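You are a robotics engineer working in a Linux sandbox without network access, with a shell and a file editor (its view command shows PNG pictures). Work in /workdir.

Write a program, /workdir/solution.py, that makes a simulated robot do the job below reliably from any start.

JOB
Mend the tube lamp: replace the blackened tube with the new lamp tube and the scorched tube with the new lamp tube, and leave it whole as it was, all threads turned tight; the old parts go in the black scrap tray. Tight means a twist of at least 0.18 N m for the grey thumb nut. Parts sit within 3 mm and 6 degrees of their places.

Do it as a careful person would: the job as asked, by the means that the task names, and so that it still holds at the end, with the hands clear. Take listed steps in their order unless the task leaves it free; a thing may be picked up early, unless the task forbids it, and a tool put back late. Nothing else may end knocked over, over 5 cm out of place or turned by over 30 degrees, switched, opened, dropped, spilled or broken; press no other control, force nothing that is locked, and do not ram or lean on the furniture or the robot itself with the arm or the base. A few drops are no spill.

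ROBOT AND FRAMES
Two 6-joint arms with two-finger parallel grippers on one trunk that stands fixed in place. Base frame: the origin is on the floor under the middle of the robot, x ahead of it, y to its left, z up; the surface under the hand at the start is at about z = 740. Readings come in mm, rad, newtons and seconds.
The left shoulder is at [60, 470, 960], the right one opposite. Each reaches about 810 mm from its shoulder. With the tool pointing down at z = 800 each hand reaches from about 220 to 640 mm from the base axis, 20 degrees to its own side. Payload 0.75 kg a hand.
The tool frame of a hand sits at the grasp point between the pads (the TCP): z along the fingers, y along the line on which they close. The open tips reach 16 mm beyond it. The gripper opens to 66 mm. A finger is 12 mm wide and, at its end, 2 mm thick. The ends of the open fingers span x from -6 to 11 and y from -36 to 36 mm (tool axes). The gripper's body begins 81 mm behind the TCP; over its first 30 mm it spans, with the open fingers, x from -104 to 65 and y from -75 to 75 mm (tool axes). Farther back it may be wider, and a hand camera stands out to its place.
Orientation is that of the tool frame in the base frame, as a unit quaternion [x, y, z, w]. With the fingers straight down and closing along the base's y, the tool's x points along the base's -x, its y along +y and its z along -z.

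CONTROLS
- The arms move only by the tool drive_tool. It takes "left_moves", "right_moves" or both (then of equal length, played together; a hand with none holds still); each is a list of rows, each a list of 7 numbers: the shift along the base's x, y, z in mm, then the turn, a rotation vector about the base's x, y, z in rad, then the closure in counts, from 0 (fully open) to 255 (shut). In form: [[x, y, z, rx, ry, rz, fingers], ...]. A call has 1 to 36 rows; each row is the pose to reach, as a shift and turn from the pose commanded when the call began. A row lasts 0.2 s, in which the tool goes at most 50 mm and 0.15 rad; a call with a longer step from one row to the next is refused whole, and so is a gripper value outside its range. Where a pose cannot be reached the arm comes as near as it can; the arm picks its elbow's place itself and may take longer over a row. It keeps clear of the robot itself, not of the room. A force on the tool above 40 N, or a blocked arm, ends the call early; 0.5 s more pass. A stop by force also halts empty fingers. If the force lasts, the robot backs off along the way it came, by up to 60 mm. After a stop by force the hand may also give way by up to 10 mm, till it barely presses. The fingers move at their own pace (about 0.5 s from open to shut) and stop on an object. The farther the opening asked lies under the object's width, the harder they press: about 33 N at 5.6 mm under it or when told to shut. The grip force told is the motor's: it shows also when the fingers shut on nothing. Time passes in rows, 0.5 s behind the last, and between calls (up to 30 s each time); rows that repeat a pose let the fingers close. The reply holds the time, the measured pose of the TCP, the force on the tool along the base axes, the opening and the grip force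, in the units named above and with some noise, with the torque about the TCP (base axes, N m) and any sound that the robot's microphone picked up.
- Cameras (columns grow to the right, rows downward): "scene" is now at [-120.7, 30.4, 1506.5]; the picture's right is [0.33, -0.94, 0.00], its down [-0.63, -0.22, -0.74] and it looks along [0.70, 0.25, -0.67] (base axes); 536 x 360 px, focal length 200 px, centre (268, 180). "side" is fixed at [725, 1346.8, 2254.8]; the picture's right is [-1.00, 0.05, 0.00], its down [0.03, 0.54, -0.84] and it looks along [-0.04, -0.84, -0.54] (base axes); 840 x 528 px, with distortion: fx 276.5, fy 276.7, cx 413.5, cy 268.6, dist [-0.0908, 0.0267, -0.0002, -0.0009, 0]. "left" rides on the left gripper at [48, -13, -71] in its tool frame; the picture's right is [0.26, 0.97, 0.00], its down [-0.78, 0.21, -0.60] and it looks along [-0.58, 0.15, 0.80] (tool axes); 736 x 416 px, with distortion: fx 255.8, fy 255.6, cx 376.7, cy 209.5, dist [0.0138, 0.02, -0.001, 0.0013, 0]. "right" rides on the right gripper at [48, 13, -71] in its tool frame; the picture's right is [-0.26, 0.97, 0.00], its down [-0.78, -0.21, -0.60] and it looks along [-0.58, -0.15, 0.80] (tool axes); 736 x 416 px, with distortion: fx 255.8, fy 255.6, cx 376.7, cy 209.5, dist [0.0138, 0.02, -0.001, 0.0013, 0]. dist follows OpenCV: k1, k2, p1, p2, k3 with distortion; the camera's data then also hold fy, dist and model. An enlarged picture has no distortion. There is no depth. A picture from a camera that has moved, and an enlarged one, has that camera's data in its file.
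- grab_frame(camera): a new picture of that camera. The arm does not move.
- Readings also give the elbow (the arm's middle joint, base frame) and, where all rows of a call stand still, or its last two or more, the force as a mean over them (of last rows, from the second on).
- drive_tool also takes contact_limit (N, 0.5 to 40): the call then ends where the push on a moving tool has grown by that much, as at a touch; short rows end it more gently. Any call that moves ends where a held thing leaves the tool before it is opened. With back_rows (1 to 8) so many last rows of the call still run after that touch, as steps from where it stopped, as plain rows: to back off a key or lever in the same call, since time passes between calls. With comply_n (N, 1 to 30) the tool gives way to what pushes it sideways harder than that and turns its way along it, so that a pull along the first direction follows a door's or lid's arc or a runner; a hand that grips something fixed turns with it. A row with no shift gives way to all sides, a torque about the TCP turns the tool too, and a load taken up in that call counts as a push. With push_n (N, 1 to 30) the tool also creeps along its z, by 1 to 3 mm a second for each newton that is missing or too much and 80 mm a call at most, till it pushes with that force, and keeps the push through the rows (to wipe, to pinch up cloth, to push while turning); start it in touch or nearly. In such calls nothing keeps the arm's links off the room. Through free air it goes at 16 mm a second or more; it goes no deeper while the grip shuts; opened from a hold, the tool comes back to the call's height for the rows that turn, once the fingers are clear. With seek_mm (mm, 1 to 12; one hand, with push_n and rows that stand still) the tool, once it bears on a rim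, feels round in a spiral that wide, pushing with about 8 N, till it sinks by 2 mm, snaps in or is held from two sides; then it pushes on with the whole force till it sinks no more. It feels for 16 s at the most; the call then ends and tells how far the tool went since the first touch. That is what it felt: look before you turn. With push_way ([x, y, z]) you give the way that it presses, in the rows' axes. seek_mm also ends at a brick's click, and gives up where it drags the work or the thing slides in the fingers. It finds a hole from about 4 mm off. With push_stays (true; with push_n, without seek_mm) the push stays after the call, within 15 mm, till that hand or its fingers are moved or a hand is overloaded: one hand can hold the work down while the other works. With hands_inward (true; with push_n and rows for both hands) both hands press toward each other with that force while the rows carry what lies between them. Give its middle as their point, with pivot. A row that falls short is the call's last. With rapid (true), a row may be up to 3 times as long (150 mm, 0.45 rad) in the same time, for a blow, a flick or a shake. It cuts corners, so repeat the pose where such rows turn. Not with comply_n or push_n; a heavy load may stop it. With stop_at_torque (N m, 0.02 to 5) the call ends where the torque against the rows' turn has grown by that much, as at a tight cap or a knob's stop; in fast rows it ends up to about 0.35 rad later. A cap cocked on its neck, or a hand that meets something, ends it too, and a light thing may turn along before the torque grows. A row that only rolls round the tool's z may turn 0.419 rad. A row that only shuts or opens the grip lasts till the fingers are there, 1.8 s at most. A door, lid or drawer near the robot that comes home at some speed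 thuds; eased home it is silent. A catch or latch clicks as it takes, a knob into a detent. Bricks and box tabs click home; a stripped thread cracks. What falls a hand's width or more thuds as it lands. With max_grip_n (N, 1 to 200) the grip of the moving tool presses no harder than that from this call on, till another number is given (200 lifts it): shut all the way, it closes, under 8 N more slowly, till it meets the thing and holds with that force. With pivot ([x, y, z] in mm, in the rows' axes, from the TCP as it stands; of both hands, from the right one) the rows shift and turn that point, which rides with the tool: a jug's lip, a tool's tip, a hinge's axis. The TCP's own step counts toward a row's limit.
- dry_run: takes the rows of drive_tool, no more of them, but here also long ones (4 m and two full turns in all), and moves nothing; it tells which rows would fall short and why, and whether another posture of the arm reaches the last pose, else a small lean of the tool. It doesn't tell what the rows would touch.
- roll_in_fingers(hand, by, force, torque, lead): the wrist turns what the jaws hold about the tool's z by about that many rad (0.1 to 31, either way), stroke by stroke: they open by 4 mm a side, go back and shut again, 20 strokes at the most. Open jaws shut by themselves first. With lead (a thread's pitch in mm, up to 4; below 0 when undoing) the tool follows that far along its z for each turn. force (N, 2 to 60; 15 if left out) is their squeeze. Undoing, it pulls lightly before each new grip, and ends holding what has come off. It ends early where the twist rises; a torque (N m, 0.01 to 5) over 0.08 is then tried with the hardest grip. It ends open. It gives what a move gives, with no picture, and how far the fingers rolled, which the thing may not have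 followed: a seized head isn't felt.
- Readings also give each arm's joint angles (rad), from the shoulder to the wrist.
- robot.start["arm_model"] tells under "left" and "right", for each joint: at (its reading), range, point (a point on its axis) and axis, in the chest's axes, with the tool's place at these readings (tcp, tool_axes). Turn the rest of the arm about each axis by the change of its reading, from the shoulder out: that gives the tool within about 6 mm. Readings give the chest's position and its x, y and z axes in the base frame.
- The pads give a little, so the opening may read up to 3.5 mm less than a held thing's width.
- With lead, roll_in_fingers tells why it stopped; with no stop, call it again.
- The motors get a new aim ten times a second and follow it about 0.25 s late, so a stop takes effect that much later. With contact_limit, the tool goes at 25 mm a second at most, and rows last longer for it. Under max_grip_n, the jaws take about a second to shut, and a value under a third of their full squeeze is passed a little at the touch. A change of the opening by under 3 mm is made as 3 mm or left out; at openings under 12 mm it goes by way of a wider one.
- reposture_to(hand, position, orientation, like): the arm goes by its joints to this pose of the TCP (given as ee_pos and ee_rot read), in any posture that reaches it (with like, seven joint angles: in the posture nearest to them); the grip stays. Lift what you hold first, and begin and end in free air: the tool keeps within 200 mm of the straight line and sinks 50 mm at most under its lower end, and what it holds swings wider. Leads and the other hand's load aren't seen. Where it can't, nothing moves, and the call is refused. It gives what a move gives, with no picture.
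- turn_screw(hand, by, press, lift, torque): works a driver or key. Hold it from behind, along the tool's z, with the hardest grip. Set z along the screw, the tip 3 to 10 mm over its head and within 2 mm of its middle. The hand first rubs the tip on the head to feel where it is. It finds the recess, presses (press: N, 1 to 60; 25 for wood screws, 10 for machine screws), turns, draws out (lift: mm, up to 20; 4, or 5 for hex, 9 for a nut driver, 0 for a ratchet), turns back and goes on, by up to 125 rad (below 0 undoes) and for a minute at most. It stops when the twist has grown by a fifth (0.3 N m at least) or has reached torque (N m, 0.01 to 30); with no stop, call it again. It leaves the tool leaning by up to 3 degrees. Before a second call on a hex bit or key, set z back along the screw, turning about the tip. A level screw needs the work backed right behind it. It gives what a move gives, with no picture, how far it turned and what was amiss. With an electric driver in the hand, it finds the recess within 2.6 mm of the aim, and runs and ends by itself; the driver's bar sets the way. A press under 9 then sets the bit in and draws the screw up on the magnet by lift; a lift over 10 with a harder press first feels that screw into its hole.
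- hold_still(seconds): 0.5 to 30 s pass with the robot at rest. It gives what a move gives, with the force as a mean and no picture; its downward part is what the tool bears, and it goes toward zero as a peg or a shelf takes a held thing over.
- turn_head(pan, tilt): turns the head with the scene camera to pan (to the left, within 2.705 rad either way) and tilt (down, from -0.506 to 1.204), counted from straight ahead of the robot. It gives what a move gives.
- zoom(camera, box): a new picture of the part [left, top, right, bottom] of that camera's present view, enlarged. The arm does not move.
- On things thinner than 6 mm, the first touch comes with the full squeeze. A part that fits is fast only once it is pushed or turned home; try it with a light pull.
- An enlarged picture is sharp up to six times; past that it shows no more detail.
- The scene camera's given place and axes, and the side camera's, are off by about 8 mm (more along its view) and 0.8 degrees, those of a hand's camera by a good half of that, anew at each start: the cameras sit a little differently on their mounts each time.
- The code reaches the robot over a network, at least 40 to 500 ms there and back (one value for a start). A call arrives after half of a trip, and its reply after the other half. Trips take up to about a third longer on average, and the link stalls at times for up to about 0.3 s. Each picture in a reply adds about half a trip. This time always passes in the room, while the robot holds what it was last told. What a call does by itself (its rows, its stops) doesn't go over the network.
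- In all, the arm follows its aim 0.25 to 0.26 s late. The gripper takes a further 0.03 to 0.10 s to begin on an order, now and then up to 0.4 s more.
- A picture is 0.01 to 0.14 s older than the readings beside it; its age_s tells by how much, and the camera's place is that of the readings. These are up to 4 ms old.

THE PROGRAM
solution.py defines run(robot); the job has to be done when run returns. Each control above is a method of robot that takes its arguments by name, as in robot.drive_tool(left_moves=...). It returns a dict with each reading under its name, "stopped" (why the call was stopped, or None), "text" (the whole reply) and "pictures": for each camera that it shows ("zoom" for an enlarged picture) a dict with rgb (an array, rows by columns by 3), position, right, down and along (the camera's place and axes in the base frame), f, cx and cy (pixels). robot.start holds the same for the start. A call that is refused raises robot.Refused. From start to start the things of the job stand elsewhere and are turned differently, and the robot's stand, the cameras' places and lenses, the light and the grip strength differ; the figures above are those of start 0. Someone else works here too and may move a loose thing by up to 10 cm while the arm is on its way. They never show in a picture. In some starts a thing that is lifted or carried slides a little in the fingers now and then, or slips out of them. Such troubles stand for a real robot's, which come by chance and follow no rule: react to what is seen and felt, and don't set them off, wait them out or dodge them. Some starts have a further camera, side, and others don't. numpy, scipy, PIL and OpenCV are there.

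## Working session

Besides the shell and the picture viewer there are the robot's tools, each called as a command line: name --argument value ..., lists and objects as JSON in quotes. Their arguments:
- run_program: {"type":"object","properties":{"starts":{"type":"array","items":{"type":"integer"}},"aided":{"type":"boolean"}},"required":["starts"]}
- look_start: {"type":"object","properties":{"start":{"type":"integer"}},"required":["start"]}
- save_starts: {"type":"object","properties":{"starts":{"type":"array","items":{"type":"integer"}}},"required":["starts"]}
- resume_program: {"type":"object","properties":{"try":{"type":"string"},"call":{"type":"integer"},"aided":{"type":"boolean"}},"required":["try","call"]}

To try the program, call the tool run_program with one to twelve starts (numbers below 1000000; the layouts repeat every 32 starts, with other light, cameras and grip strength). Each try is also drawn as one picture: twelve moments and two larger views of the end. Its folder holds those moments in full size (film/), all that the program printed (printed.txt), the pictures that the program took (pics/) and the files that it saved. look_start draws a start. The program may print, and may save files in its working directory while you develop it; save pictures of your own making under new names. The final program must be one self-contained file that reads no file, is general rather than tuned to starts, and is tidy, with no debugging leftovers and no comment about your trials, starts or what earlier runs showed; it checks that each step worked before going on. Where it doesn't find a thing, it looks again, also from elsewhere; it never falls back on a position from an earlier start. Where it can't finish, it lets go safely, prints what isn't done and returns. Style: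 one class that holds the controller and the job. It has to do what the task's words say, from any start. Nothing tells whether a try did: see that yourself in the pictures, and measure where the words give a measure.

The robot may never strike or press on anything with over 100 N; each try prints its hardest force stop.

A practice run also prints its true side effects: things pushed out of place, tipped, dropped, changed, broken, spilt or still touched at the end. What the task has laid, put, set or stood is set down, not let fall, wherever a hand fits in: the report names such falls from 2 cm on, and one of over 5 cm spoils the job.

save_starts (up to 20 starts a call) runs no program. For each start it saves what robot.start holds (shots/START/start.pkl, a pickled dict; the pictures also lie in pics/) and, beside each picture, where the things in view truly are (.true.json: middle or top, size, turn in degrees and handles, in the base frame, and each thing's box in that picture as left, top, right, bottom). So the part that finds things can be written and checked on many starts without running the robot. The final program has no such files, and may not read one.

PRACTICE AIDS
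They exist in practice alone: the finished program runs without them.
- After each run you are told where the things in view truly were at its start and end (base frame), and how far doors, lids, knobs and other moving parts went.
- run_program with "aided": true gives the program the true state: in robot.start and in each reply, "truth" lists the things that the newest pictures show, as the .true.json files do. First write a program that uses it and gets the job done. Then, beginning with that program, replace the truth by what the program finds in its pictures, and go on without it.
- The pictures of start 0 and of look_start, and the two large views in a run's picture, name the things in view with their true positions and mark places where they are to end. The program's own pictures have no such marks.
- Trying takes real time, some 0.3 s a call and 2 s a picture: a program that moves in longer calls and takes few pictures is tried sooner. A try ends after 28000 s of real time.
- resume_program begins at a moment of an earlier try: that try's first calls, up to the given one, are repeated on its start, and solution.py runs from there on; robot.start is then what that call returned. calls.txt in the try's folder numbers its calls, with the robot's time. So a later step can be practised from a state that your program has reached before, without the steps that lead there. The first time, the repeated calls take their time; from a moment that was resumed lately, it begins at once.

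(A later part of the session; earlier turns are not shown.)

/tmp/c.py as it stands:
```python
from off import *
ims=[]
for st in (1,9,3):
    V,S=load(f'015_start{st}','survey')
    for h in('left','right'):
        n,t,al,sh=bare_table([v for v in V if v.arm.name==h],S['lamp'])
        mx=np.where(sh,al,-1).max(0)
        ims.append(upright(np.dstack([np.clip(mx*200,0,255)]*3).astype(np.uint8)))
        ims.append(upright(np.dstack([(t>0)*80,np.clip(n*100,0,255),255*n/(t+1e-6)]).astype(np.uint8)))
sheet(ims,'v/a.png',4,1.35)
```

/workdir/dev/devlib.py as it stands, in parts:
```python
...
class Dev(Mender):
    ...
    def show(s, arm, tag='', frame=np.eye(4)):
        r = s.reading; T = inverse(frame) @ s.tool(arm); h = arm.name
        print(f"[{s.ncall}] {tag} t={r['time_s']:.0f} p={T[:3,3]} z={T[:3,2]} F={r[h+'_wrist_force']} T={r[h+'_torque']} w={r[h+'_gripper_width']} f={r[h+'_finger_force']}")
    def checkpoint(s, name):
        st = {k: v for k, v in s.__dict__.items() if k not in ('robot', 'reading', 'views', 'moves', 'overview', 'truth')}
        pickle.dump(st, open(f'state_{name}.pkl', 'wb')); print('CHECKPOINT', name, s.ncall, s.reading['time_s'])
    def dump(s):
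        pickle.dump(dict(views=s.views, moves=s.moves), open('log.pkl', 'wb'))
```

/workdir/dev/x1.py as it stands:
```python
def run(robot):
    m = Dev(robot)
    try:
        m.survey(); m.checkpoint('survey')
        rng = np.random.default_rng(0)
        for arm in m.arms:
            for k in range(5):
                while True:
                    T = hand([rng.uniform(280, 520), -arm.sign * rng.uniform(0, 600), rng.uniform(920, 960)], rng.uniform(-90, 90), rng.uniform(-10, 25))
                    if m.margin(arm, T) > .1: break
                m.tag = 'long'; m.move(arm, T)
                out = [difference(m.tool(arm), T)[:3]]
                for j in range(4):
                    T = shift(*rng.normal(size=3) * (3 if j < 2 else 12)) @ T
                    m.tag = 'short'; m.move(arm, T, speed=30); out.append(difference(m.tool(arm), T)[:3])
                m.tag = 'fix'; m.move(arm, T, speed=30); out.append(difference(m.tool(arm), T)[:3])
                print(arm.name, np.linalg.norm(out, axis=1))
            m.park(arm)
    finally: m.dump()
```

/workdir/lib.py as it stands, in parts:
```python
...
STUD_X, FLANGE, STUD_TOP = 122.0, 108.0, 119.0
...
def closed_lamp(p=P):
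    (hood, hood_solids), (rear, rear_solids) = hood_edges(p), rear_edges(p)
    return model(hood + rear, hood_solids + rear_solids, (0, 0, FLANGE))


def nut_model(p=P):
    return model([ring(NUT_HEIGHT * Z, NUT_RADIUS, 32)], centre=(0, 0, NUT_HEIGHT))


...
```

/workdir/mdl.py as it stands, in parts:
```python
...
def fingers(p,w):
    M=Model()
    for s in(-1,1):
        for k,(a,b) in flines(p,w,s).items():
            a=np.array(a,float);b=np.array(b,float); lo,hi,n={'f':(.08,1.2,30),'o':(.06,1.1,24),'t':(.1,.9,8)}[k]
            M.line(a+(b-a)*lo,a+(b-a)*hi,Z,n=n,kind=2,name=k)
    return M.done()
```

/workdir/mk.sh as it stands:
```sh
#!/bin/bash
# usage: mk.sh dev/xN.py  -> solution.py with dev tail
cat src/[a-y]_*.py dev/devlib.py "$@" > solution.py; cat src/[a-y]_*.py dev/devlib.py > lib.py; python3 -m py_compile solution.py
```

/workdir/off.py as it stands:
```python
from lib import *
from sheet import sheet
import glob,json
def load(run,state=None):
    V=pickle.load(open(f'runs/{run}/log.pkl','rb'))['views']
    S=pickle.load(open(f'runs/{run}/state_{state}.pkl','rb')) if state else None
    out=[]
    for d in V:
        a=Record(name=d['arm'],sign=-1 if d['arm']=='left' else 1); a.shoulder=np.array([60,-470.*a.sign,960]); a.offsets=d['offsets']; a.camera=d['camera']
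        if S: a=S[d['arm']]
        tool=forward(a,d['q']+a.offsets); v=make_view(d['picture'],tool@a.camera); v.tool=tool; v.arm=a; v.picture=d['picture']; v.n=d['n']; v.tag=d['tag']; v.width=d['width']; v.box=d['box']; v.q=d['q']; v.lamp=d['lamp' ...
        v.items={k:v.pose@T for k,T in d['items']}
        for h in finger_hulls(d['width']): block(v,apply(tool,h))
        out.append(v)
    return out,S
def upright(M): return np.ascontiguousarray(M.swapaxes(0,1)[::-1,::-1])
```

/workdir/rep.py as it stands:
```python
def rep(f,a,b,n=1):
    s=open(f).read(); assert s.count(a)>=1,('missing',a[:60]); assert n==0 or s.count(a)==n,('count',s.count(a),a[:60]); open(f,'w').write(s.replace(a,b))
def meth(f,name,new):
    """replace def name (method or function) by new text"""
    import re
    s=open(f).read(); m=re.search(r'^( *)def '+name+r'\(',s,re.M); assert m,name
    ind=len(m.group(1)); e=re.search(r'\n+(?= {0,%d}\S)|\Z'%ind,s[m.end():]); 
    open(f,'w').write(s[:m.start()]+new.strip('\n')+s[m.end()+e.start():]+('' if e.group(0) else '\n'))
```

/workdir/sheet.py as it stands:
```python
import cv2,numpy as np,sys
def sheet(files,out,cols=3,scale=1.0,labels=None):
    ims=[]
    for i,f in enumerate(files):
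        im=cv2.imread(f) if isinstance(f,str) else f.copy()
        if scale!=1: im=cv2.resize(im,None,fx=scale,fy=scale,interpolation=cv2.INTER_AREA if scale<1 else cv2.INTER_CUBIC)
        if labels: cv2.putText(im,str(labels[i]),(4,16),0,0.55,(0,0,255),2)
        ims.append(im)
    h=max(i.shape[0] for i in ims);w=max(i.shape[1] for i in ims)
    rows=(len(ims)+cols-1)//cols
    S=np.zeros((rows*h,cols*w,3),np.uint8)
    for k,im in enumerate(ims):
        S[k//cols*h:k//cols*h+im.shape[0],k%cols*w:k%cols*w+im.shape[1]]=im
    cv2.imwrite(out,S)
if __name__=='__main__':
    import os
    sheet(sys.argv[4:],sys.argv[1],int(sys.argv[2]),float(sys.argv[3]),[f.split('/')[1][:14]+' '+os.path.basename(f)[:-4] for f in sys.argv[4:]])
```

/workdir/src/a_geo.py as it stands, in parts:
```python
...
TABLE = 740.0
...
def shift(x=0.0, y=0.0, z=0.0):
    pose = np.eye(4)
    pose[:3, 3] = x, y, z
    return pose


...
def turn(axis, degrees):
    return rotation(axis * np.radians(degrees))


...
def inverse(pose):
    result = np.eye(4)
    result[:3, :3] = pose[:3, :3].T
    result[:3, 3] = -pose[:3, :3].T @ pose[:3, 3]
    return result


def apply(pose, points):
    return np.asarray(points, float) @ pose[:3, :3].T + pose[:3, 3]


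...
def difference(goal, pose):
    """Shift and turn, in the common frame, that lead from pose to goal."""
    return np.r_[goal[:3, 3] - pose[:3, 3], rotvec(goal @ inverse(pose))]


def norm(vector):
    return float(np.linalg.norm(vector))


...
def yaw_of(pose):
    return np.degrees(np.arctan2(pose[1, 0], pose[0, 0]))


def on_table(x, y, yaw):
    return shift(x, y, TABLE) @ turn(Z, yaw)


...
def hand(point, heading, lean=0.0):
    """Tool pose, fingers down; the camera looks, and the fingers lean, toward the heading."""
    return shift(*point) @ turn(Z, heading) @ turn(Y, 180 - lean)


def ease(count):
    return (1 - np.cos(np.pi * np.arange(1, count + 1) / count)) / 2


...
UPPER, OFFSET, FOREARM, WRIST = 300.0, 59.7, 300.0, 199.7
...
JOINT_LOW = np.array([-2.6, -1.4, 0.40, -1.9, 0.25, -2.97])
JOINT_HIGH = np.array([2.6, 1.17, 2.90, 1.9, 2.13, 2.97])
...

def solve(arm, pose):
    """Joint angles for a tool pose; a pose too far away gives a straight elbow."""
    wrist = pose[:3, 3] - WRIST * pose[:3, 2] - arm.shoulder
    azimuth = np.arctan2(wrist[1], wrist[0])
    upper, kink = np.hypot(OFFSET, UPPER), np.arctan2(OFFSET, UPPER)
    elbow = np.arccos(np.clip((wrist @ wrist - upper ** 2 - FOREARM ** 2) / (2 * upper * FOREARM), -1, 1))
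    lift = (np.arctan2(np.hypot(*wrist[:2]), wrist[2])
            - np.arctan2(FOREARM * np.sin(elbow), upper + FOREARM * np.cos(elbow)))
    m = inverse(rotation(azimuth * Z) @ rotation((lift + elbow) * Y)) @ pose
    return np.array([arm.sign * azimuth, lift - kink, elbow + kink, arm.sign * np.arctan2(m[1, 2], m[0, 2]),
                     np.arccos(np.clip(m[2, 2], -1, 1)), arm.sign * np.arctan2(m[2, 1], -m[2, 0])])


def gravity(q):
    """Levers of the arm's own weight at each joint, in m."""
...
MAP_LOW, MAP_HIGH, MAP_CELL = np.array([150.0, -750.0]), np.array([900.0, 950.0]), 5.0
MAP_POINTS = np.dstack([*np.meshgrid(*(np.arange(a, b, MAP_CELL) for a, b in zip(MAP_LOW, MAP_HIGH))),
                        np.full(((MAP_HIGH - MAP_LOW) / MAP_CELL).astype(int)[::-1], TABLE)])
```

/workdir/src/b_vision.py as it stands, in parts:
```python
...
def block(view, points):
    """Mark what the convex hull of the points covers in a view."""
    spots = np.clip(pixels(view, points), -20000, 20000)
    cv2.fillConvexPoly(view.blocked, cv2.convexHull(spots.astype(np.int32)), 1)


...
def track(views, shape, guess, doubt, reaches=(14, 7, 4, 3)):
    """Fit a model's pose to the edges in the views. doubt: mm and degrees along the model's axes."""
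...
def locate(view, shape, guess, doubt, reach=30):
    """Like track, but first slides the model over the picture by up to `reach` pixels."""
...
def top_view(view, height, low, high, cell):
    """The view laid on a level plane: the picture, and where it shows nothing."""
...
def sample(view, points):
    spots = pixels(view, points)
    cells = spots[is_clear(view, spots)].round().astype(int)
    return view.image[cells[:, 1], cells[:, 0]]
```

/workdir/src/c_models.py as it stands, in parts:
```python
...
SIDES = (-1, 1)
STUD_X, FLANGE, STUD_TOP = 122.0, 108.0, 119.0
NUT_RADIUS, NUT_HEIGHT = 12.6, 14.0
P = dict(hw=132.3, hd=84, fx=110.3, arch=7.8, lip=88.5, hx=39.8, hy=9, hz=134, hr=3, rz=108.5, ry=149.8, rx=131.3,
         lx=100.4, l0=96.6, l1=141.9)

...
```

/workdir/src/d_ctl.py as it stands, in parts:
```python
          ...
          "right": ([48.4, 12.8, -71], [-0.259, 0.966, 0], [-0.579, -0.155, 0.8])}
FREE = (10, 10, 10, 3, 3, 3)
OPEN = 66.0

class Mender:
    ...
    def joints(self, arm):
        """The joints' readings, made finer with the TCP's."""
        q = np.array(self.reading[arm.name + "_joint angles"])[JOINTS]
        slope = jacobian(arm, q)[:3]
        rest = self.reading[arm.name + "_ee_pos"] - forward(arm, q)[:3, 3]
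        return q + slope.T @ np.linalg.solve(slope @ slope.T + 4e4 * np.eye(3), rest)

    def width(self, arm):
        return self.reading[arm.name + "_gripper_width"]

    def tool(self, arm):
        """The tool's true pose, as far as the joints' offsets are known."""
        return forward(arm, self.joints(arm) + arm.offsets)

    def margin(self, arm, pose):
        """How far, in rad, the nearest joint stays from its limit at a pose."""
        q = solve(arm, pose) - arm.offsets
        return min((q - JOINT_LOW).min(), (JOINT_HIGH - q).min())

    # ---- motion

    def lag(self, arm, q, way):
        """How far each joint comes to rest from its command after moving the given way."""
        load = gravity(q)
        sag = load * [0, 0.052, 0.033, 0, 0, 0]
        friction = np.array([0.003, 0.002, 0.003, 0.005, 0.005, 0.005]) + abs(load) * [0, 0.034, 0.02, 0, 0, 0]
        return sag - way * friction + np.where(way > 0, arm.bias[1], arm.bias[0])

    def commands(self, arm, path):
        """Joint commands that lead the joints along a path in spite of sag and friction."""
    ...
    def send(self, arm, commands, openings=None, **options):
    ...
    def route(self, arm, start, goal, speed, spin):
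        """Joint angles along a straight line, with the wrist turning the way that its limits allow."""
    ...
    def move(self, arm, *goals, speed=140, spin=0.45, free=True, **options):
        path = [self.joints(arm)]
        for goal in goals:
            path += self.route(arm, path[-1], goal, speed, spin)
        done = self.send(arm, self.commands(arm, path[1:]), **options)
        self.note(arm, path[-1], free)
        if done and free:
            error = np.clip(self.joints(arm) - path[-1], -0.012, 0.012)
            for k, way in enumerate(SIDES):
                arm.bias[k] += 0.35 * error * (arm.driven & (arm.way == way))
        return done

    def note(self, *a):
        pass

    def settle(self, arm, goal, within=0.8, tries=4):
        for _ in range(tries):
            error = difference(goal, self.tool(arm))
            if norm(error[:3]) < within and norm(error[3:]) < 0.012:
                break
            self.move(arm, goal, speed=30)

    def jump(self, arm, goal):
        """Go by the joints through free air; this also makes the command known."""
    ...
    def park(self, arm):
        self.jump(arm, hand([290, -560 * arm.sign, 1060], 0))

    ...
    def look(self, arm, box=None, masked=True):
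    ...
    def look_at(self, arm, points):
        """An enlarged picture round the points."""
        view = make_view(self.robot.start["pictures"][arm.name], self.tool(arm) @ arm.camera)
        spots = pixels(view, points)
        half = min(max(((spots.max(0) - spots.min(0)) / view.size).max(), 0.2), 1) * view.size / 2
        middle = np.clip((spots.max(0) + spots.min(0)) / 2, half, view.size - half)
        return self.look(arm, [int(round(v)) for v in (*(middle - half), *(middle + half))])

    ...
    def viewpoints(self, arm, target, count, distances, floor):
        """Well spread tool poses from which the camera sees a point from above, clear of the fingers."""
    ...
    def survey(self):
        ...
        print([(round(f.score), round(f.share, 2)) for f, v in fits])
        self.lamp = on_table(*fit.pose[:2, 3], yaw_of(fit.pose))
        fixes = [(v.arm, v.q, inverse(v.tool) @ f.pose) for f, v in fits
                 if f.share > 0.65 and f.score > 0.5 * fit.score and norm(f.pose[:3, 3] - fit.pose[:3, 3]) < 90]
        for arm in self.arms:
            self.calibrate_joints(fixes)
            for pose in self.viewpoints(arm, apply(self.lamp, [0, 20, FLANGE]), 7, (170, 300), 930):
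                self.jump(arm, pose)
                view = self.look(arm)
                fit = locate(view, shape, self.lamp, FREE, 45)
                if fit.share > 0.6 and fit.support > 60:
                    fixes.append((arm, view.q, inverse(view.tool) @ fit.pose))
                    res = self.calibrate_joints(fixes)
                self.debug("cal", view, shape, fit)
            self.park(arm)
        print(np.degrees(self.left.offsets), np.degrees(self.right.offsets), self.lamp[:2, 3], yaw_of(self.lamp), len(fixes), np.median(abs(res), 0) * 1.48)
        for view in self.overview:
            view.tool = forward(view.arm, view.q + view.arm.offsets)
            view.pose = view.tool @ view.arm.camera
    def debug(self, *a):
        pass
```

View /workdir/v/a.png

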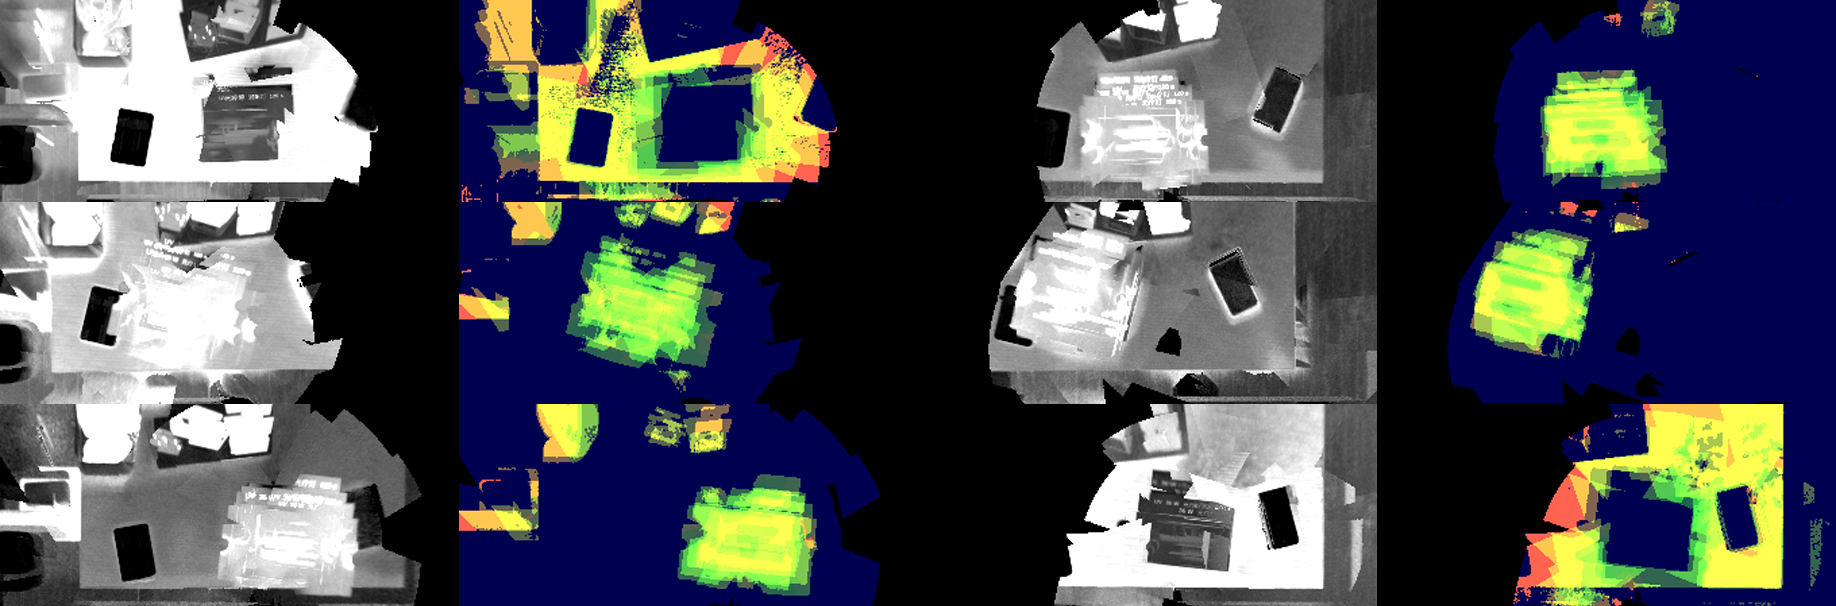

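```bash
cd /workdir && cat > /tmp/e.py <<'E'
from rep import *
f='src/b_vision.py'
meth(f,'bare_table','''
def corners(low, high):
    return np.array([[x, y, z] for x in (low[0], high[0]) for y in (low[1], high[1]) for z in (low[2], high[2])], float)


def tint(colours):
    """Redness and yellowness, whatever the brightness."""
    return -np.diff(np.log(np.asarray(colours) + 8), axis=-1)


def bare_table(views, lamp):
    """The map's cells in which one camera's views show the colour that the table has beside the lamp."""
    rear = apply(lamp, [[s * 115, y, FLANGE] for s in SIDES for y in (105, 120, 135)])
    white = np.median(tint(np.concatenate([sample(view, rear) for view in views])), axis=0)
    tints, shown = [], []
    for view in views:
        view = Record(**{**vars(view), "blocked": view.blocked.copy()})
        block(view, apply(lamp, corners(*LAMP_BOX)))
        image, blind = top_view(view, TABLE, MAP_LOW, MAP_HIGH, MAP_CELL)
        tints.append(tint(image) - white)
        shown.append((blind == 0) & (image.mean(2) > 45))
    tints, shown = np.array(tints), np.array(shown)
    beside = np.linalg.norm(MAP_POINTS - lamp[:3, 3], axis=2) < 250
    wood = np.median(tints[shown & beside & (MAP_POINTS[..., 0] > 300)], axis=0)
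    along, aside = tints @ wood / (wood @ wood), tints @ [wood[1], -wood[0]] / (wood @ wood)
    return (shown & (along > 0.65) & (abs(aside) < 0.35 * along)).sum(0), shown.sum(0), along, shown
''')
rep('src/c_models.py','NUT_RADIUS, NUT_HEIGHT = 12.6, 14.0\n','NUT_RADIUS, NUT_HEIGHT = 12.6, 14.0\nLAMP_BOX = (-135, -87, 0), (135, 153, 118)\n')
E
./py /tmp/e.py; ./mk.sh dev/x1.py; ./py /tmp/c.py
```

```text
(no output)
```

View /workdir/v/a.png

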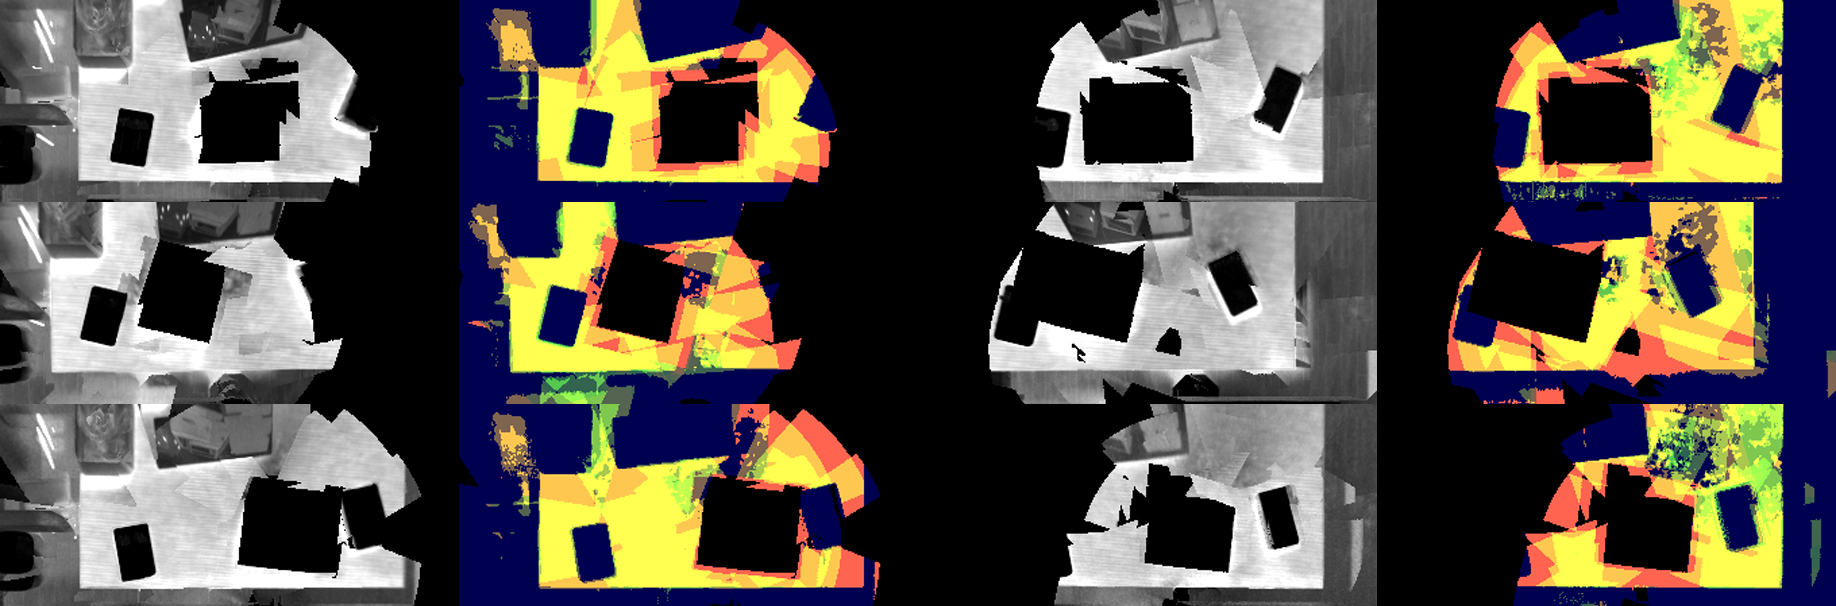

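```bash
cd /workdir && cat > /tmp/e.py <<'E'
from rep import *
f='src/a_geo.py'
meth(f,'solve','''
def solve(arm, pose):
    """Joint angles for a tool pose, or for a stack of poses; one too far away gives a straight elbow."""
    wrist = pose[..., :3, 3] - WRIST * pose[..., :3, 2] - arm.shoulder
    azimuth = np.arctan2(wrist[..., 1], wrist[..., 0])
    upper, kink = np.hypot(OFFSET, UPPER), np.arctan2(OFFSET, UPPER)
    elbow = np.arccos(np.clip(((wrist ** 2).sum(-1) - upper ** 2 - FOREARM ** 2) / (2 * upper * FOREARM), -1, 1))
    lift = (np.arctan2(np.hypot(wrist[..., 0], wrist[..., 1]), wrist[..., 2])
            - np.arctan2(FOREARM * np.sin(elbow), upper + FOREARM * np.cos(elbow)))
    forearm = Rotation.from_euler("ZY", np.stack([azimuth, lift + elbow], -1)).as_matrix()
    m = np.moveaxis(forearm.swapaxes(-1, -2) @ pose[..., :3, :3], (-2, -1), (0, 1))
    return np.stack([arm.sign * azimuth, lift - kink, elbow + kink, arm.sign * np.arctan2(m[1, 2], m[0, 2]),
                     np.arccos(np.clip(m[2, 2], -1, 1)), arm.sign * np.arctan2(m[2, 1], -m[2, 0])], -1)
''')
rep(f,'def ease(count):','''def pinch(point, heading, lean=0.0):
    """Tool pose with the pads' middle over a point and the lowest fingertip at its height."""
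    pose = hand([0, 0, 0], heading, lean)
    pad, low = apply(pose, [3, 0, 9]), apply(pose, [[0, 0, 16], [9.6, 0, 16]])[:, 2].min()
    return shift(*(np.asarray(point) - [pad[0], pad[1], low])) @ pose


def ease(count):''')
f='src/d_ctl.py'
meth(f,'margin','''
    def margin(self, arm, pose):
        """How far, in rad, the nearest joint stays from its limit at a pose, or at each of a stack."""
        q = solve(arm, pose) - arm.offsets
        return np.minimum(q - JOINT_LOW, JOINT_HIGH - q).min(-1)
''')
meth(f,'lag','''
    def lag(self, arm, q, way):
        """How far each joint comes to rest from its command after moving the given way."""
        load = gravity(q)
        sag = [0.0005, 0.001, 0.007, 0, 0.0005, 0] + load * [0, 0.048, 0, 0, 0.015, 0]
        friction = [0.0025, 0.002, 0.004, 0.0025, 0.004, 0.0035] + abs(load) * [0, 0.03, 0.011, 0, 0, 0]
        return sag - way * friction + np.where(way > 0, arm.bias[1], arm.bias[0])
''')
rep(f,'arm.bias[k] += 0.35 * error','arm.bias[k] += 0.15 * error')
rep(f,'FREE = (10, 10, 10, 3, 3, 3)','FREE = (10, 10, 10, 3, 3, 3)\nSTANDING = (6, 6, 2.5, 0.5, 0.5, 2)')
E
./py /tmp/e.py; cat > src/e_job.py <<'E'

    # ---- nuts

    def fix_lamp(self, arm, shape):
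        view = self.look(arm)
        fit = locate(view, shape, on_table(*self.lamp[:2, 3], yaw_of(self.lamp)), STANDING, 20)
        self.debug("lamp", view, shape, fit)
        if fit.share > 0.55:
            self.lamp = fit.pose
        return view

    def stud(self, side):
        """A frame on the hood's flange round a stud, with the base's headings."""
        return self.lamp @ shift(side * STUD_X, 0, FLANGE) @ turn(Z, -yaw_of(self.lamp))

    def plan_strokes(self, side):
        """The arm and the lean that give the longest stroke round a stud."""
        plans = []
        stud = self.stud(side)
        for arm in self.arms:
            outward = stud[:3, 3] - arm.shoulder
            headings = np.degrees(np.arctan2(outward[1], outward[0])) + np.arange(-180, 181, 3.0)
            for lean in (0, 10, 17, 24, 30, 36):
                poses = np.array([stud @ pinch([0, 0, 3], heading, lean) for heading in headings])
                bad = np.minimum(self.margin(arm, poses), self.margin(arm, shift(z=25) @ poses)) < 0.04
                bad[[0, -1]] = True
                if not bad[60]:
                    first, last = np.flatnonzero(bad[:60])[-1] + 1, np.flatnonzero(bad[60:])[0] + 59
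                    worth = headings[last] - headings[first] - 2 * lean - norm(outward) / 50
                    plans.append(Record(arm=arm, side=side, lean=lean, first=headings[first], last=headings[last],
                                        middle=headings[60], worth=worth))
        return max(plans, key=lambda plan: plan.worth)

    def nut_grip(self, plan, heading, height):
        return self.stud(plan.side) @ pinch([0, 0, height + 3], heading, plan.lean)

    def stroke(self, plan, start, end, height, rise=0.0):
        """Joint angles that carry the fingers round the stud."""
        step = 22.0 if plan.lean == 0 else 7.0
        count = int(abs(end - start) / step) + 3
        shares = np.cumsum(np.minimum(np.minimum(np.arange(1, count + 1), np.arange(count, 0, -1)), 2.5))
        return [solve(plan.arm, self.nut_grip(plan, start + s * (end - start), height + s * rise)) - plan.arm.offsets
                for s in shares / shares[-1]]

    def play(self, arm, *parts, **options):
        """One call made of joint paths and of openings for the fingers."""
        path, openings, opening = [self.joints(arm)], [], arm.opening
        for part in parts:
            if np.isscalar(part):
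                part, opening = path[-1:] * 2, part
            elif isinstance(part, np.ndarray):
                part = self.route(arm, path[-1], part, 40, 0.45)
            path += part
            openings += [opening] * len(part)
        done = self.send(arm, self.commands(arm, path[1:]), openings, **options)
        self.note(arm, path[-1], False)
        return done

    def undo_nut(self, side):
        plan = self.plan_strokes(side)
        arm, shape, turns = plan.arm, closed_lamp(), 0.0
        print("nut", side, arm.name, plan.lean, plan.first, plan.last)
        span = (plan.last - plan.first) / 360
        self.move(arm, self.nut_grip(plan, plan.middle, 20) @ shift(z=-70))
        self.fix_lamp(arm, shape)
        self.play(arm, 44.0, self.nut_grip(plan, plan.middle, 3))
        self.fix_lamp(arm, shape)
        self.play(arm, self.stroke(plan, plan.middle, plan.first, 2), rapid=True)
        while turns < 12:
            view = self.fix_lamp(arm, shape)
            nut = track([view], nut_model(), self.stud(side) @ shift(z=turns), (2, 2, 1, 0.1, 0.1, 0.1))
            print("   nut off stud", (inverse(self.stud(side)) @ nut.pose)[:3, 3], nut.share)
            self.settle(arm, self.nut_grip(plan, plan.first, turns), 1.2)
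            self.play(arm, 0.0, self.stroke(plan, plan.first, plan.last, turns, span), rapid=True, max_grip_n=25)
            turns += span
            self.show(arm, f"turned {turns:.2f}", self.stud(side))
            if turns > 4:
                self.move(arm, self.nut_grip(plan, plan.last, turns + 6), speed=30, free=False)
                short = difference(self.nut_grip(plan, plan.last, turns + 6), self.tool(arm))[2]
                self.show(arm, f"pulled, short {short:.1f}", self.stud(side))
                if short < 2.5:
                    break
            self.play(arm, self.nut_grip(plan, plan.last, turns), 44.0,
                      self.stroke(plan, plan.last, plan.first, turns), rapid=True)
        self.move(arm, self.nut_grip(plan, plan.last, 25), speed=40)
        self.play(arm, self.stroke(plan, plan.last, plan.middle, 25))
        self.look(arm)
        return plan

    # ---- parking

    def map_table(self):
        votes, looks = np.sum([bare_table([v for v in self.overview if v.arm is arm], self.lamp)[:2] for arm in self.arms], 0)
        bare = ((votes > 0) & (votes >= 0.4 * looks)).astype(np.uint8)
        local = apply(inverse(self.lamp), MAP_POINTS)[..., :2]
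        outside = np.maximum(np.array(LAMP_BOX[0][:2]) - local, local - LAMP_BOX[1][:2]).max(2)
        bare[(looks == 0) & (outside < 70)] = 1
        bare = cv2.morphologyEx(cv2.morphologyEx(bare, cv2.MORPH_CLOSE, np.ones((3, 3))), cv2.MORPH_OPEN, np.ones((7, 7)))
        self.bare = bare & (outside > 0)
        self.taken = []

    def room(self):
        """The distance of each of the map's cells from anything that isn't bare table."""
        bare = self.bare.astype(np.uint8)
        for pose, box in self.taken:
            cells = (apply(pose, corners(*box))[:, :2] - MAP_LOW) / MAP_CELL
            cv2.fillConvexPoly(bare, cv2.convexHull(cells.round().astype(np.int32)), 0)
        return cv2.distanceTransform(np.pad(bare, 1), cv2.DIST_L2, 5)[1:-1, 1:-1] * MAP_CELL

    def places(self, box, yaws):
        """Poses on the table for a thing with this box, and the room that each leaves round it."""
        room, poses, rooms = self.room(), [], []
        reach = int(np.linalg.norm(corners(*box)[:, :2], axis=1).max() / MAP_CELL) + 1
        for yaw in yaws:
            footprint = np.zeros((2 * reach + 1, 2 * reach + 1), np.uint8)
            cells = apply(turn(Z, yaw), corners(*box))[:, :2] / MAP_CELL + reach
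            cv2.fillConvexPoly(footprint, cv2.convexHull(cells.round().astype(np.int32)), 1)
            least = cv2.erode(room, footprint, borderValue=0)[::2, ::2]
            stack = np.tile(turn(Z, yaw), ((least > 5).sum(), 1, 1))
            stack[:, :3, 3] = MAP_POINTS[::2, ::2][least > 5] - box[0][2] * Z
            poses.append(stack)
            rooms.append(least[least > 5])
        return np.concatenate(poses), np.concatenate(rooms)

    def set_down(self, arm, goal, level):
        """Carry what is held at a level, put it down at the goal and let go."""
        here = self.tool(arm)
        self.move(arm, shift(z=max(level - here[2, 3], 0)) @ here, shift(z=max(level - goal[2, 3], 0)) @ goal, shift(z=12) @ goal)
        self.move(arm, shift(z=-4) @ goal, speed=20, free=False)
        self.show(arm, "down", shift(*goal[:3, 3]))
        self.play(arm, shift(z=0.5) @ self.tool(arm), self.width(arm) + 16)
        self.move(arm, shift(z=40) @ self.tool(arm), speed=60)

    def park_nut(self, plan):
        arm = plan.arm
        box = (-15, -15, 0), (15, 15, 14)
        poses, rooms = self.places(box, np.arange(-150, 151, 30))
        grip = pinch([0, 0, 3], 0, plan.lean)
        good = np.minimum(self.margin(arm, poses @ grip), self.margin(arm, shift(z=150) @ poses @ grip)) > 0.15
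        lamp = np.linalg.norm(poses[:, :2, 3] - self.lamp[:2, 3], axis=1)
        worth = np.where(good, np.minimum(rooms, 25) + np.minimum(lamp, 420) / 10 - abs(solve(arm, poses @ grip)[:, 5]) - rooms / 10, -1e9)
        place = poses[worth.argmax()]
        self.set_down(arm, place @ grip, 900)
        self.taken.append((place, ((-30, -30, 0), (30, 30, 14))))
        print("nut parked", place[:3, 3])
        self.look(arm)
        self.move(arm, shift(z=130) @ self.tool(arm))
        self.park(arm)

    def park_plate(self, box, tip):
        plans = []
        poses, rooms = self.places(box, yaw_of(self.lamp) + np.arange(-180, 180, 10))
        for arm in self.arms:
            for heading in (0, 180):
                for lean in (0, 10, -10, 20, -20, 30):
                    grip = pinch([0, 0, tip], heading, lean)
                    if min(self.margin(arm, shift(z=z) @ self.lamp @ grip) for z in (0, 70)) < 0.05:
                        continue
                    good = np.minimum(self.margin(arm, poses @ grip), self.margin(arm, shift(z=150) @ poses @ grip)) > 0.05
                    swing = abs(solve(arm, poses @ grip)[:, 5] - solve(arm, self.lamp @ grip)[5])
                    worth = np.where(good, np.minimum(rooms, 20) - abs(lean) / 3 - swing * 2 - rooms / 20, -1e9)
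                    plans.append(Record(arm=arm, grip=grip, place=poses[worth.argmax()], worth=worth.max(), lean=lean))
        plan = max(plans, key=lambda p: p.worth)
        print("plate", plan.arm.name, plan.lean, plan.worth, plan.place[:3, 3], yaw_of(plan.place))
        return plan

    def take_hood(self):
        box = (-133, -85, 88.5), (133, 85, 134)
        plan = self.park_plate(box, 119)
        arm, shape = plan.arm, closed_lamp()
        self.move(arm, self.lamp @ plan.grip @ shift(z=-90))
        self.fix_lamp(arm, shape)
        self.play(arm, 44.0, shift(z=3) @ self.lamp @ plan.grip)
        self.fix_lamp(arm, shape)
        self.settle(arm, self.lamp @ plan.grip, 1.0)
        self.grip(arm, 0, 200)
        self.show(arm, "hood gripped", self.lamp)
        self.look(arm)
        for z in (10, 25, 60):
            self.move(arm, self.lamp @ shift(z=z) @ plan.grip, speed=30, free=False)
            self.show(arm, f"hood up {z}", self.lamp)
            self.look(arm)
        self.set_down(arm, plan.place @ plan.grip, 930)
        self.taken.append((plan.place, box))
        self.hood = plan
        self.move(arm, shift(z=130) @ self.tool(arm))
        self.park(arm)
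E
./py - <<'E'
from rep import *
rep('src/d_ctl.py','''                view = self.look(arm)
                fit = locate(view, shape, self.lamp, FREE, 45)''','''                view = self.look(arm)
                self.overview.append(view)
                fit = locate(view, shape, self.lamp, FREE, 45)''')
rep('dev/devlib.py','    def dump(s):','''    def tour(s, arm, target, n, dist, floor, tag, zoom=0):
        s.tag = tag
        for pose in s.viewpoints(arm, target, n, dist, floor):
            s.jump(arm, pose); s.look(arm)
            if zoom: s.look_at(arm, target + corners((-zoom, -zoom, 0), (zoom, zoom, 0)))
        s.tag = ''
    def dump(s):''')
E
cat > dev/x2.py <<'E'
def run(robot):
    m = Dev(robot)
    try:
        m.survey(); m.map_table(); m.checkpoint('survey')
        for side in SIDES:
            m.park_nut(m.undo_nut(side))
        m.checkpoint('nuts')
        m.take_hood(); m.checkpoint('hood')
        for arm in m.arms:
            m.tour(arm, apply(m.lamp, [0, 10, 90]), 5, (170, 260), 930, 'refl'); m.park(arm)
        m.tour(m.hood.arm, apply(m.hood.place, [0, 0, 108]), 4, (170, 260), 930, 'hood'); m.park(m.hood.arm)
        m.checkpoint('end')
    finally: m.dump()
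E
./mk.sh dev/x2.py; cat > /tmp/c.py <<'E'
from off import *
ims=[]
for st in (1,9,3):
    V,S=load(f'015_start{st}','survey'); m=Dev(Record(start=pickle.load(open(f'shots/{st}/start.pkl','rb')))); m.__dict__.update(S); m.overview=V
    m.map_table()
    for s in SIDES: p=m.plan_strokes(s); print(p.arm.name,p.lean,p.first,p.last)
    t=time.time(); box=(-133, -85, 88.5), (133, 85, 134); p=m.park_plate(box,119); print(time.time()-t); m.taken.append((p.place,box))
    ims.append(upright(np.dstack([np.clip(m.room()*3,0,255),m.bare*100,m.bare*100]).astype(np.uint8)))
sheet(ims,'v/a.png',3,1.35)
E
./py /tmp/c.py
```

```text
left 0 -206.57151357261668 126.42848642738332
right 0 -119.45532947945287 213.54467052054713
plate right 20 9.678763494882338 [ 490.  -190.   651.5] -167.7291356933797
0.30110597610473633
left 0 -176.22341318187117 156.77658681812883
left 0 -205.0040790661562 127.99592093384379
plate left 0 17.53758417176841 [390.    0.  651.5] -93.71817342632048
0.30519676208496094
left 0 -217.35908957169596 115.64091042830404
right 0 -126.02694993767764 206.97305006232236
plate left -20 12.262965548137126 [520.  220.  651.5] -56.24283622980894
0.3940722942352295
```

View /workdir/v/a.png

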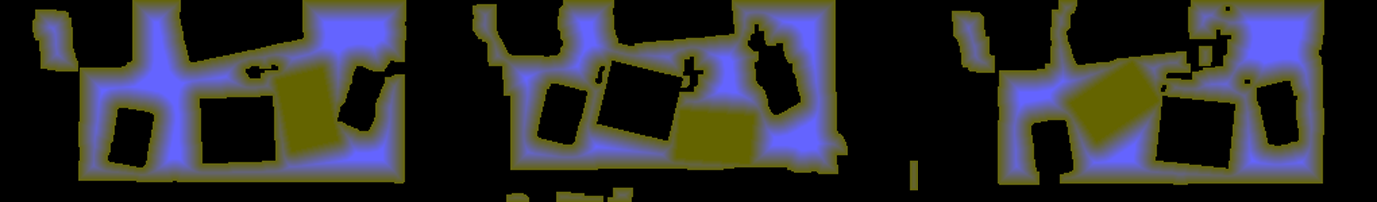

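```bash
cd /workdir && ./py - <<'E'
from rep import *
rep('src/e_job.py','''        self.bare = bare & (outside > 0)
''','''        labels = cv2.connectedComponents(bare | (outside <= 0))[1]
        self.bare = (labels == np.median(labels[outside <= 0])) & (outside > 0)
''')
rep('src/e_job.py','''        plan = self.park_plate(box, 119)
''','''        plan = self.hood
''')
rep('src/e_job.py','''        self.taken.append((plan.place, box))
        self.hood = plan
''','')
rep('dev/x2.py',"m.map_table(); m.checkpoint('survey')","m.map_table(); box = (-133, -85, 88.5), (133, 85, 134); m.hood = m.park_plate(box, 119); m.taken.append((m.hood.place, box)); m.checkpoint('survey')")
E
./mk.sh dev/x2.py
```

```text
(no output)
```

run_program --starts '[1,3]' --aided true

```text
start 1: the program ran to its end; ended at 430 s after 186 calls; force stops 0; side effects: none; picture: runs/016_start1/film.png
truly, at the start (base frame, mm): tube lamp middle [412.0, 66.0, 799.0], turned -87.0 degrees; lamp hood middle [379.0, 65.0, 851.0], turned -87.0 degrees; lamp tube middle [381.0, 483.0, 762.0], turned -99.0 degrees; lamp tube middle [372.0, 426.0, 762.0], turned -99.0 degrees; grey thumb nut middle [374.0, 187.0, 855.0], turned -87.0 degrees; grey thumb nut middle [385.0, -57.0, 855.0], turned -87.0 degrees; black scrap tray top [518.0, -381.0, 744.0], turned -114.0 degrees; black scrap tray middle [518.0, -381.0, 755.0], turned -114.0 degrees; blue tube tray middle [380.0, 454.0, 752.0], turned -99.0 degrees
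truly, at the end (base frame, mm): tube lamp middle [412.0, 68.0, 799.0], turned -89.0 degrees; lamp reflector middle [379.0, 67.0, 819.0], turned -89.0 degrees; lamp hood middle [592.0, 335.0, 799.0], turned -117.0 degrees; lamp tube middle [381.0, 483.0, 762.0], turned -99.0 degrees; lamp tube middle [372.0, 426.0, 762.0], turned -99.0 degrees; grey thumb nut middle [265.0, 588.0, 747.0], turned -42.0 degrees; grey thumb nut middle [465.0, -469.0, 747.0], turned -162.0 degrees; black scrap tray top [518.0, -381.0, 744.0], turned -114.0 degrees; blue tube tray middle [380.0, 454.0, 752.0], turned -99.0 degrees; black scrap tray middle [518.0, -381.0, 755.0], turned -114.0 degrees
truly, parts that move: pink mailer left inner wall turns from 90 (shut) to 0 (open) degrees: 0 at the start, 0 to 0 on the way, 0 at the end
3.75 741.18] [0.33 0.1 ] -88.7
   nut off stud [-0.45 -0.45  1.09] 0.78125
[112] turned 2.78 t=262 p=[-1.98 -2.21 21.96] z=[ 0. -0. -1.] F=[6.1, 7.9, -0.8] T=[0.01, 0.12, -0.04] w=24.4 f=22.2
  [114] lamp share 0.91 sup 40 at [388.81  74.48 742.01] [0.25 0.23] -88.6
   nut off stud [0.28 0.65 3.7 ] 1.0
[115] turned 3.70 t=273 p=[-2.31 -2.51 22.52] z=[ 0. -0. -1.] F=[5.9, 9.3, -1.2] T=[-0.35, 0.03, -0.03] w=24.4 f=22.1
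  [117] lamp share 0.93 sup 43 at [388.26  73.76 741.03] [0.22 0.1 ] -88.7
   nut off stud [-0.02  0.22  3.76] 0.625
[119] turned 4.62 t=287 p=[-2.67 -2.99 24.38] z=[-0. -0. -1.] F=[2.8, 3.7, -0.2] T=[-0.05, -0.02, -0.03] w=24.8 f=22.1
[120] pulled, short 2.5 t=288 p=[-4.31 -2.26 27.12] z=[-0.01 -0.01 -1.  ] F=[-1.0, -1.5, -11.7] T=[-0.02, -0.08, 0.02] w=24.8 f=22.2
  [122] lamp share 0.91 sup 41 at [387.24  73.48 741.05] [0.21 0.1 ] -88.8
   nut off stud [0.86 0.78 5.74] 0.875
[124] turned 5.55 t=302 p=[-2.8  -3.01 25.1 ] z=[-0. -0. -1.] F=[3.7, 5.5, 0.3] T=[-0.15, 0.07, -0.01] w=24.4 f=22.2
[125] pulled, short 2.9 t=303 p=[-3.62 -2.7  27.63] z=[-0.01 -0.01 -1.  ] F=[-1.7, -1.1, -12.3] T=[-0.05, -0.17, 0.0] w=24.4 f=21.7
  [127] lamp share 0.84 sup 38 at [387.51  73.   742.25] [0.17 0.16] -88.9
   nut off stud [0.13 0.75 6.46] 0.96875
[128] turned 6.47 t=316 p=[-1.99 -2.04 25.15] z=[ 0.  0. -1.] F=[3.2, 5.7, -2.6] T=[0.07, 0.02, -0.02] w=24.4 f=21.9
[129] pulled, short -2.5 t=317 p=[-1.42 -1.07 33.97] z=[ 0.  0. -1.] F=[4.7, 7.1, -1.5] T=[-0.13, 0.11, 0.0] w=24.4 f=22.2
[134] down t=334 p=[ 2.09 -0.12  1.17] z=[ 0.01  0.   -1.  ] F=[-1.5, 0.4, 13.5] T=[0.0, 0.27, -0.06] w=24.4 f=21.8
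nut parked [ 470. -470.  740.]
CHECKPOINT nuts 139 343.2
  [141] lamp share 0.91 sup 160 at [384.59  71.44 739.83] [0.03 0.14] -89.0
  [143] lamp share 0.88 sup 105 at [384.06  70.69 739.94] [ 0.03 -0.17] -89.4
[148] hood gripped t=361 p=[  3.98   0.45 136.71] z=[ 0.  0. -1.] F=[2.7, -3.5, -0.4] T=[-0.1, -0.09, 0.01] w=17.5 f=33.3
[150] hood up 10 t=364 p=[  3.06  -0.04 142.93] z=[-0. -0. -1.] F=[4.1, -4.9, -5.1] T=[0.09, 0.09, -0.03] w=17.5 f=33.3
[152] hood up 25 t=366 p=[  2.3   -0.58 156.71] z=[-0.   -0.01 -1.  ] F=[1.2, -1.8, -6.8] T=[-0.1, -0.22, 0.05] w=17.5 f=33.0
[154] hood up 60 t=369 p=[  2.16  -0.37 190.96] z=[-0.01 -0.01 -1.  ] F=[1.8, -0.5, -6.1] T=[-0.16, -0.09, 0.06] w=17.5 f=33.0
[157] down t=379 p=[10.65 -5.96 31.64] z=[ 0.06 -0.02 -1.  ] F=[-5.3, 0.9, 38.0] T=[0.64, 0.58, -0.01] w=17.8 f=33.3
CHECKPOINT hood 161 388.0
CHECKPOINT end 186 430.0

start 3: the program ran to its end; ended at 399 s after 189 calls; force stops 0; side effects: none; picture: runs/016_start3/film.png
truly, at the start (base frame, mm): tube lamp middle [409.0, -81.0, 799.0], turned -96.0 degrees; lamp hood middle [376.0, -77.0, 851.0], turned -96.0 degrees; lamp tube middle [342.0, 474.0, 762.0], turned -80.0 degrees; lamp tube middle [353.0, 417.0, 762.0], turned -80.0 degrees; grey thumb nut middle [388.0, 44.0, 855.0], turned -96.0 degrees; grey thumb nut middle [364.0, -199.0, 855.0], turned -96.0 degrees; black scrap tray top [473.0, -378.0, 744.0], turned -75.0 degrees; black scrap tray middle [473.0, -378.0, 755.0], turned -75.0 degrees
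truly, at the end (base frame, mm): tube lamp middle [406.0, -79.0, 799.0], turned -96.0 degrees; lamp reflector middle [373.0, -76.0, 819.0], turned -96.0 degrees; lamp hood middle [522.0, 220.0, 763.0], turned -56.0 degrees; lamp tube middle [342.0, 474.0, 762.0], turned -80.0 degrees; lamp tube middle [353.0, 417.0, 762.0], turned -80.0 degrees; lamp tube middle [387.0, -152.0, 806.0], turned -96.0 degrees; grey thumb nut middle [615.0, 469.0, 747.0], turned -73.0 degrees; grey thumb nut middle [590.0, -488.0, 747.0], turned -162.0 degrees; black scrap tray top [473.0, -378.0, 744.0], turned -75.0 degrees; blue tube tray middle [351.0, 446.0, 752.0], turned -80.0 degrees; black scrap tray middle [473.0, -378.0, 755.0], turned -75.0 degrees
truly, parts that move: pink mailer left inner wall turns from 90 (shut) to 0 (open) degrees: 0 at the start, 0 to 0 on the way, 0 at the end; pink mailer front wall turns from 90 (shut) to 0 (open) degrees: 0 at the start, 0 to 0 on the way, 0 at the end
13 0.11] -95.8
   nut off stud [-0.08  0.53  2.41] 0.90625
[110] turned 2.78 t=236 p=[-2.94 -2.24 21.13] z=[ 0.   -0.01 -1.  ] F=[2.5, 3.8, -1.6] T=[-0.2, -0.12, 0.01] w=24.4 f=22.1
  [112] lamp share 0.84 sup 37 at [374.95 -72.17 741.53] [0.05 0.08] -95.9
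   nut off stud [-0.13  0.58  3.51] 0.90625
[113] turned 3.70 t=248 p=[-2.86 -1.94 22.48] z=[ 0. -0. -1.] F=[2.6, 3.3, -0.3] T=[-0.33, 0.0, -0.01] w=24.4 f=22.1
  [115] lamp share 0.93 sup 41 at [375.67 -71.6  741.99] [0.2  0.36] -95.8
   nut off stud [-0.41  0.63  4.38] 0.90625
[116] turned 4.62 t=260 p=[-2.74 -1.94 24.21] z=[ 0. -0. -1.] F=[1.7, 2.7, 0.7] T=[-0.3, 0.11, -0.06] w=24.5 f=22.1
[117] pulled, short 2.6 t=261 p=[-3.03 -1.59 27.02] z=[-0.   -0.01 -1.  ] F=[0.1, 1.3, -11.0] T=[-0.05, -0.19, 0.0] w=24.4 f=22.3
  [119] lamp share 0.89 sup 39 at [374.94 -72.58 741.91] [0.28 0.33] -95.8
   nut off stud [0.11 0.67 5.54] 0.9375
[120] turned 5.55 t=272 p=[-2.06 -1.42 25.13] z=[ 0. -0. -1.] F=[3.8, 4.2, -0.7] T=[-0.24, 0.13, 0.0] w=24.3 f=22.3
[121] pulled, short 3.1 t=273 p=[-2.55 -1.6  27.46] z=[-0. -0. -1.] F=[0.7, 1.2, -12.8] T=[0.06, -0.3, 0.02] w=24.3 f=22.1
  [123] lamp share 0.84 sup 37 at [374.09 -73.69 741.93] [0.13 0.29] -95.9
   nut off stud [-0.3   0.65  6.23] 0.90625
[125] turned 6.47 t=286 p=[-2.94 -2.03 25.17] z=[-0. -0. -1.] F=[2.1, 3.4, 0.1] T=[-0.13, 0.02, 0.01] w=24.5 f=22.6
[126] pulled, short -0.1 t=287 p=[-1.95 -1.59 31.57] z=[ 0. -0. -1.] F=[1.6, 0.8, -4.3] T=[0.14, -0.08, 0.02] w=24.5 f=22.5
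[131] down t=303 p=[ 3.54 -0.86  1.03] z=[ 0.01 -0.   -1.  ] F=[-5.7, 0.7, 9.6] T=[-0.13, 0.29, 0.01] w=24.5 f=22.7
nut parked [ 580. -490.  740.]
CHECKPOINT nuts 136 311.1
  [138] lamp share 0.93 sup 143 at [373.   -78.02 740.96] [ 0.04 -0.  ] -96.1
  [140] lamp share 0.98 sup 92 at [372.86 -78.14 740.56] [ 0.11 -0.08] -95.9
[145] hood gripped t=330 p=[ -4.99   0.76 133.78] z=[ 0.35 -0.   -0.94] F=[3.8, -5.0, 4.3] T=[0.37, -0.02, -0.02] w=17.4 f=33.6
[147] hood up 10 t=332 p=[ -5.94  -0.47 137.48] z=[ 0.34 -0.01 -0.94] F=[2.2, -3.1, -6.9] T=[-0.24, -0.11, 0.12] w=17.4 f=32.8
[149] hood up 25 t=334 p=[ -5.97  -0.63 153.84] z=[ 0.33 -0.   -0.94] F=[1.6, -2.1, -6.7] T=[-0.19, -0.09, 0.03] w=17.4 f=33.1
[151] hood up 60 t=337 p=[ -7.11   1.25 190.75] z=[ 0.33 -0.   -0.94] F=[-9.5, 12.4, -4.9] T=[-0.12, -0.15, 0.04] w=17.4 f=33.2
[154] down t=344 p=[ 0.69 -0.74  0.44] z=[ 0.2  -0.29 -0.94] F=[-4.0, 2.4, 9.2] T=[0.22, 0.24, -0.1] w=17.5 f=33.1
CHECKPOINT hood 158 353.4
CHECKPOINT end 189 398.8
```

```bash
cd /workdir && cat > /tmp/c.py <<'E'
from off import *
V,S=load('016_start1'); V3,S=load('016_start3')
L=[v for v in V if v.tag=='refl'][:6:2]+[v for v in V if v.tag=='hood'][:2]+[v for v in V if v.n in(149,155)]+[v for v in V3 if v.tag=='refl'][5:7]
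sheet([v.picture['rgb'][...,::-1] for v in L],'v/a.png',3,.87,[f'{v.n} {v.tag}' for v in L])
E
./py /tmp/c.py; grep plate runs/016_start1/printed.txt
```

```text
plate left 0 10.951811050391012 [590.  340.  651.5] -117.61061156840304
```

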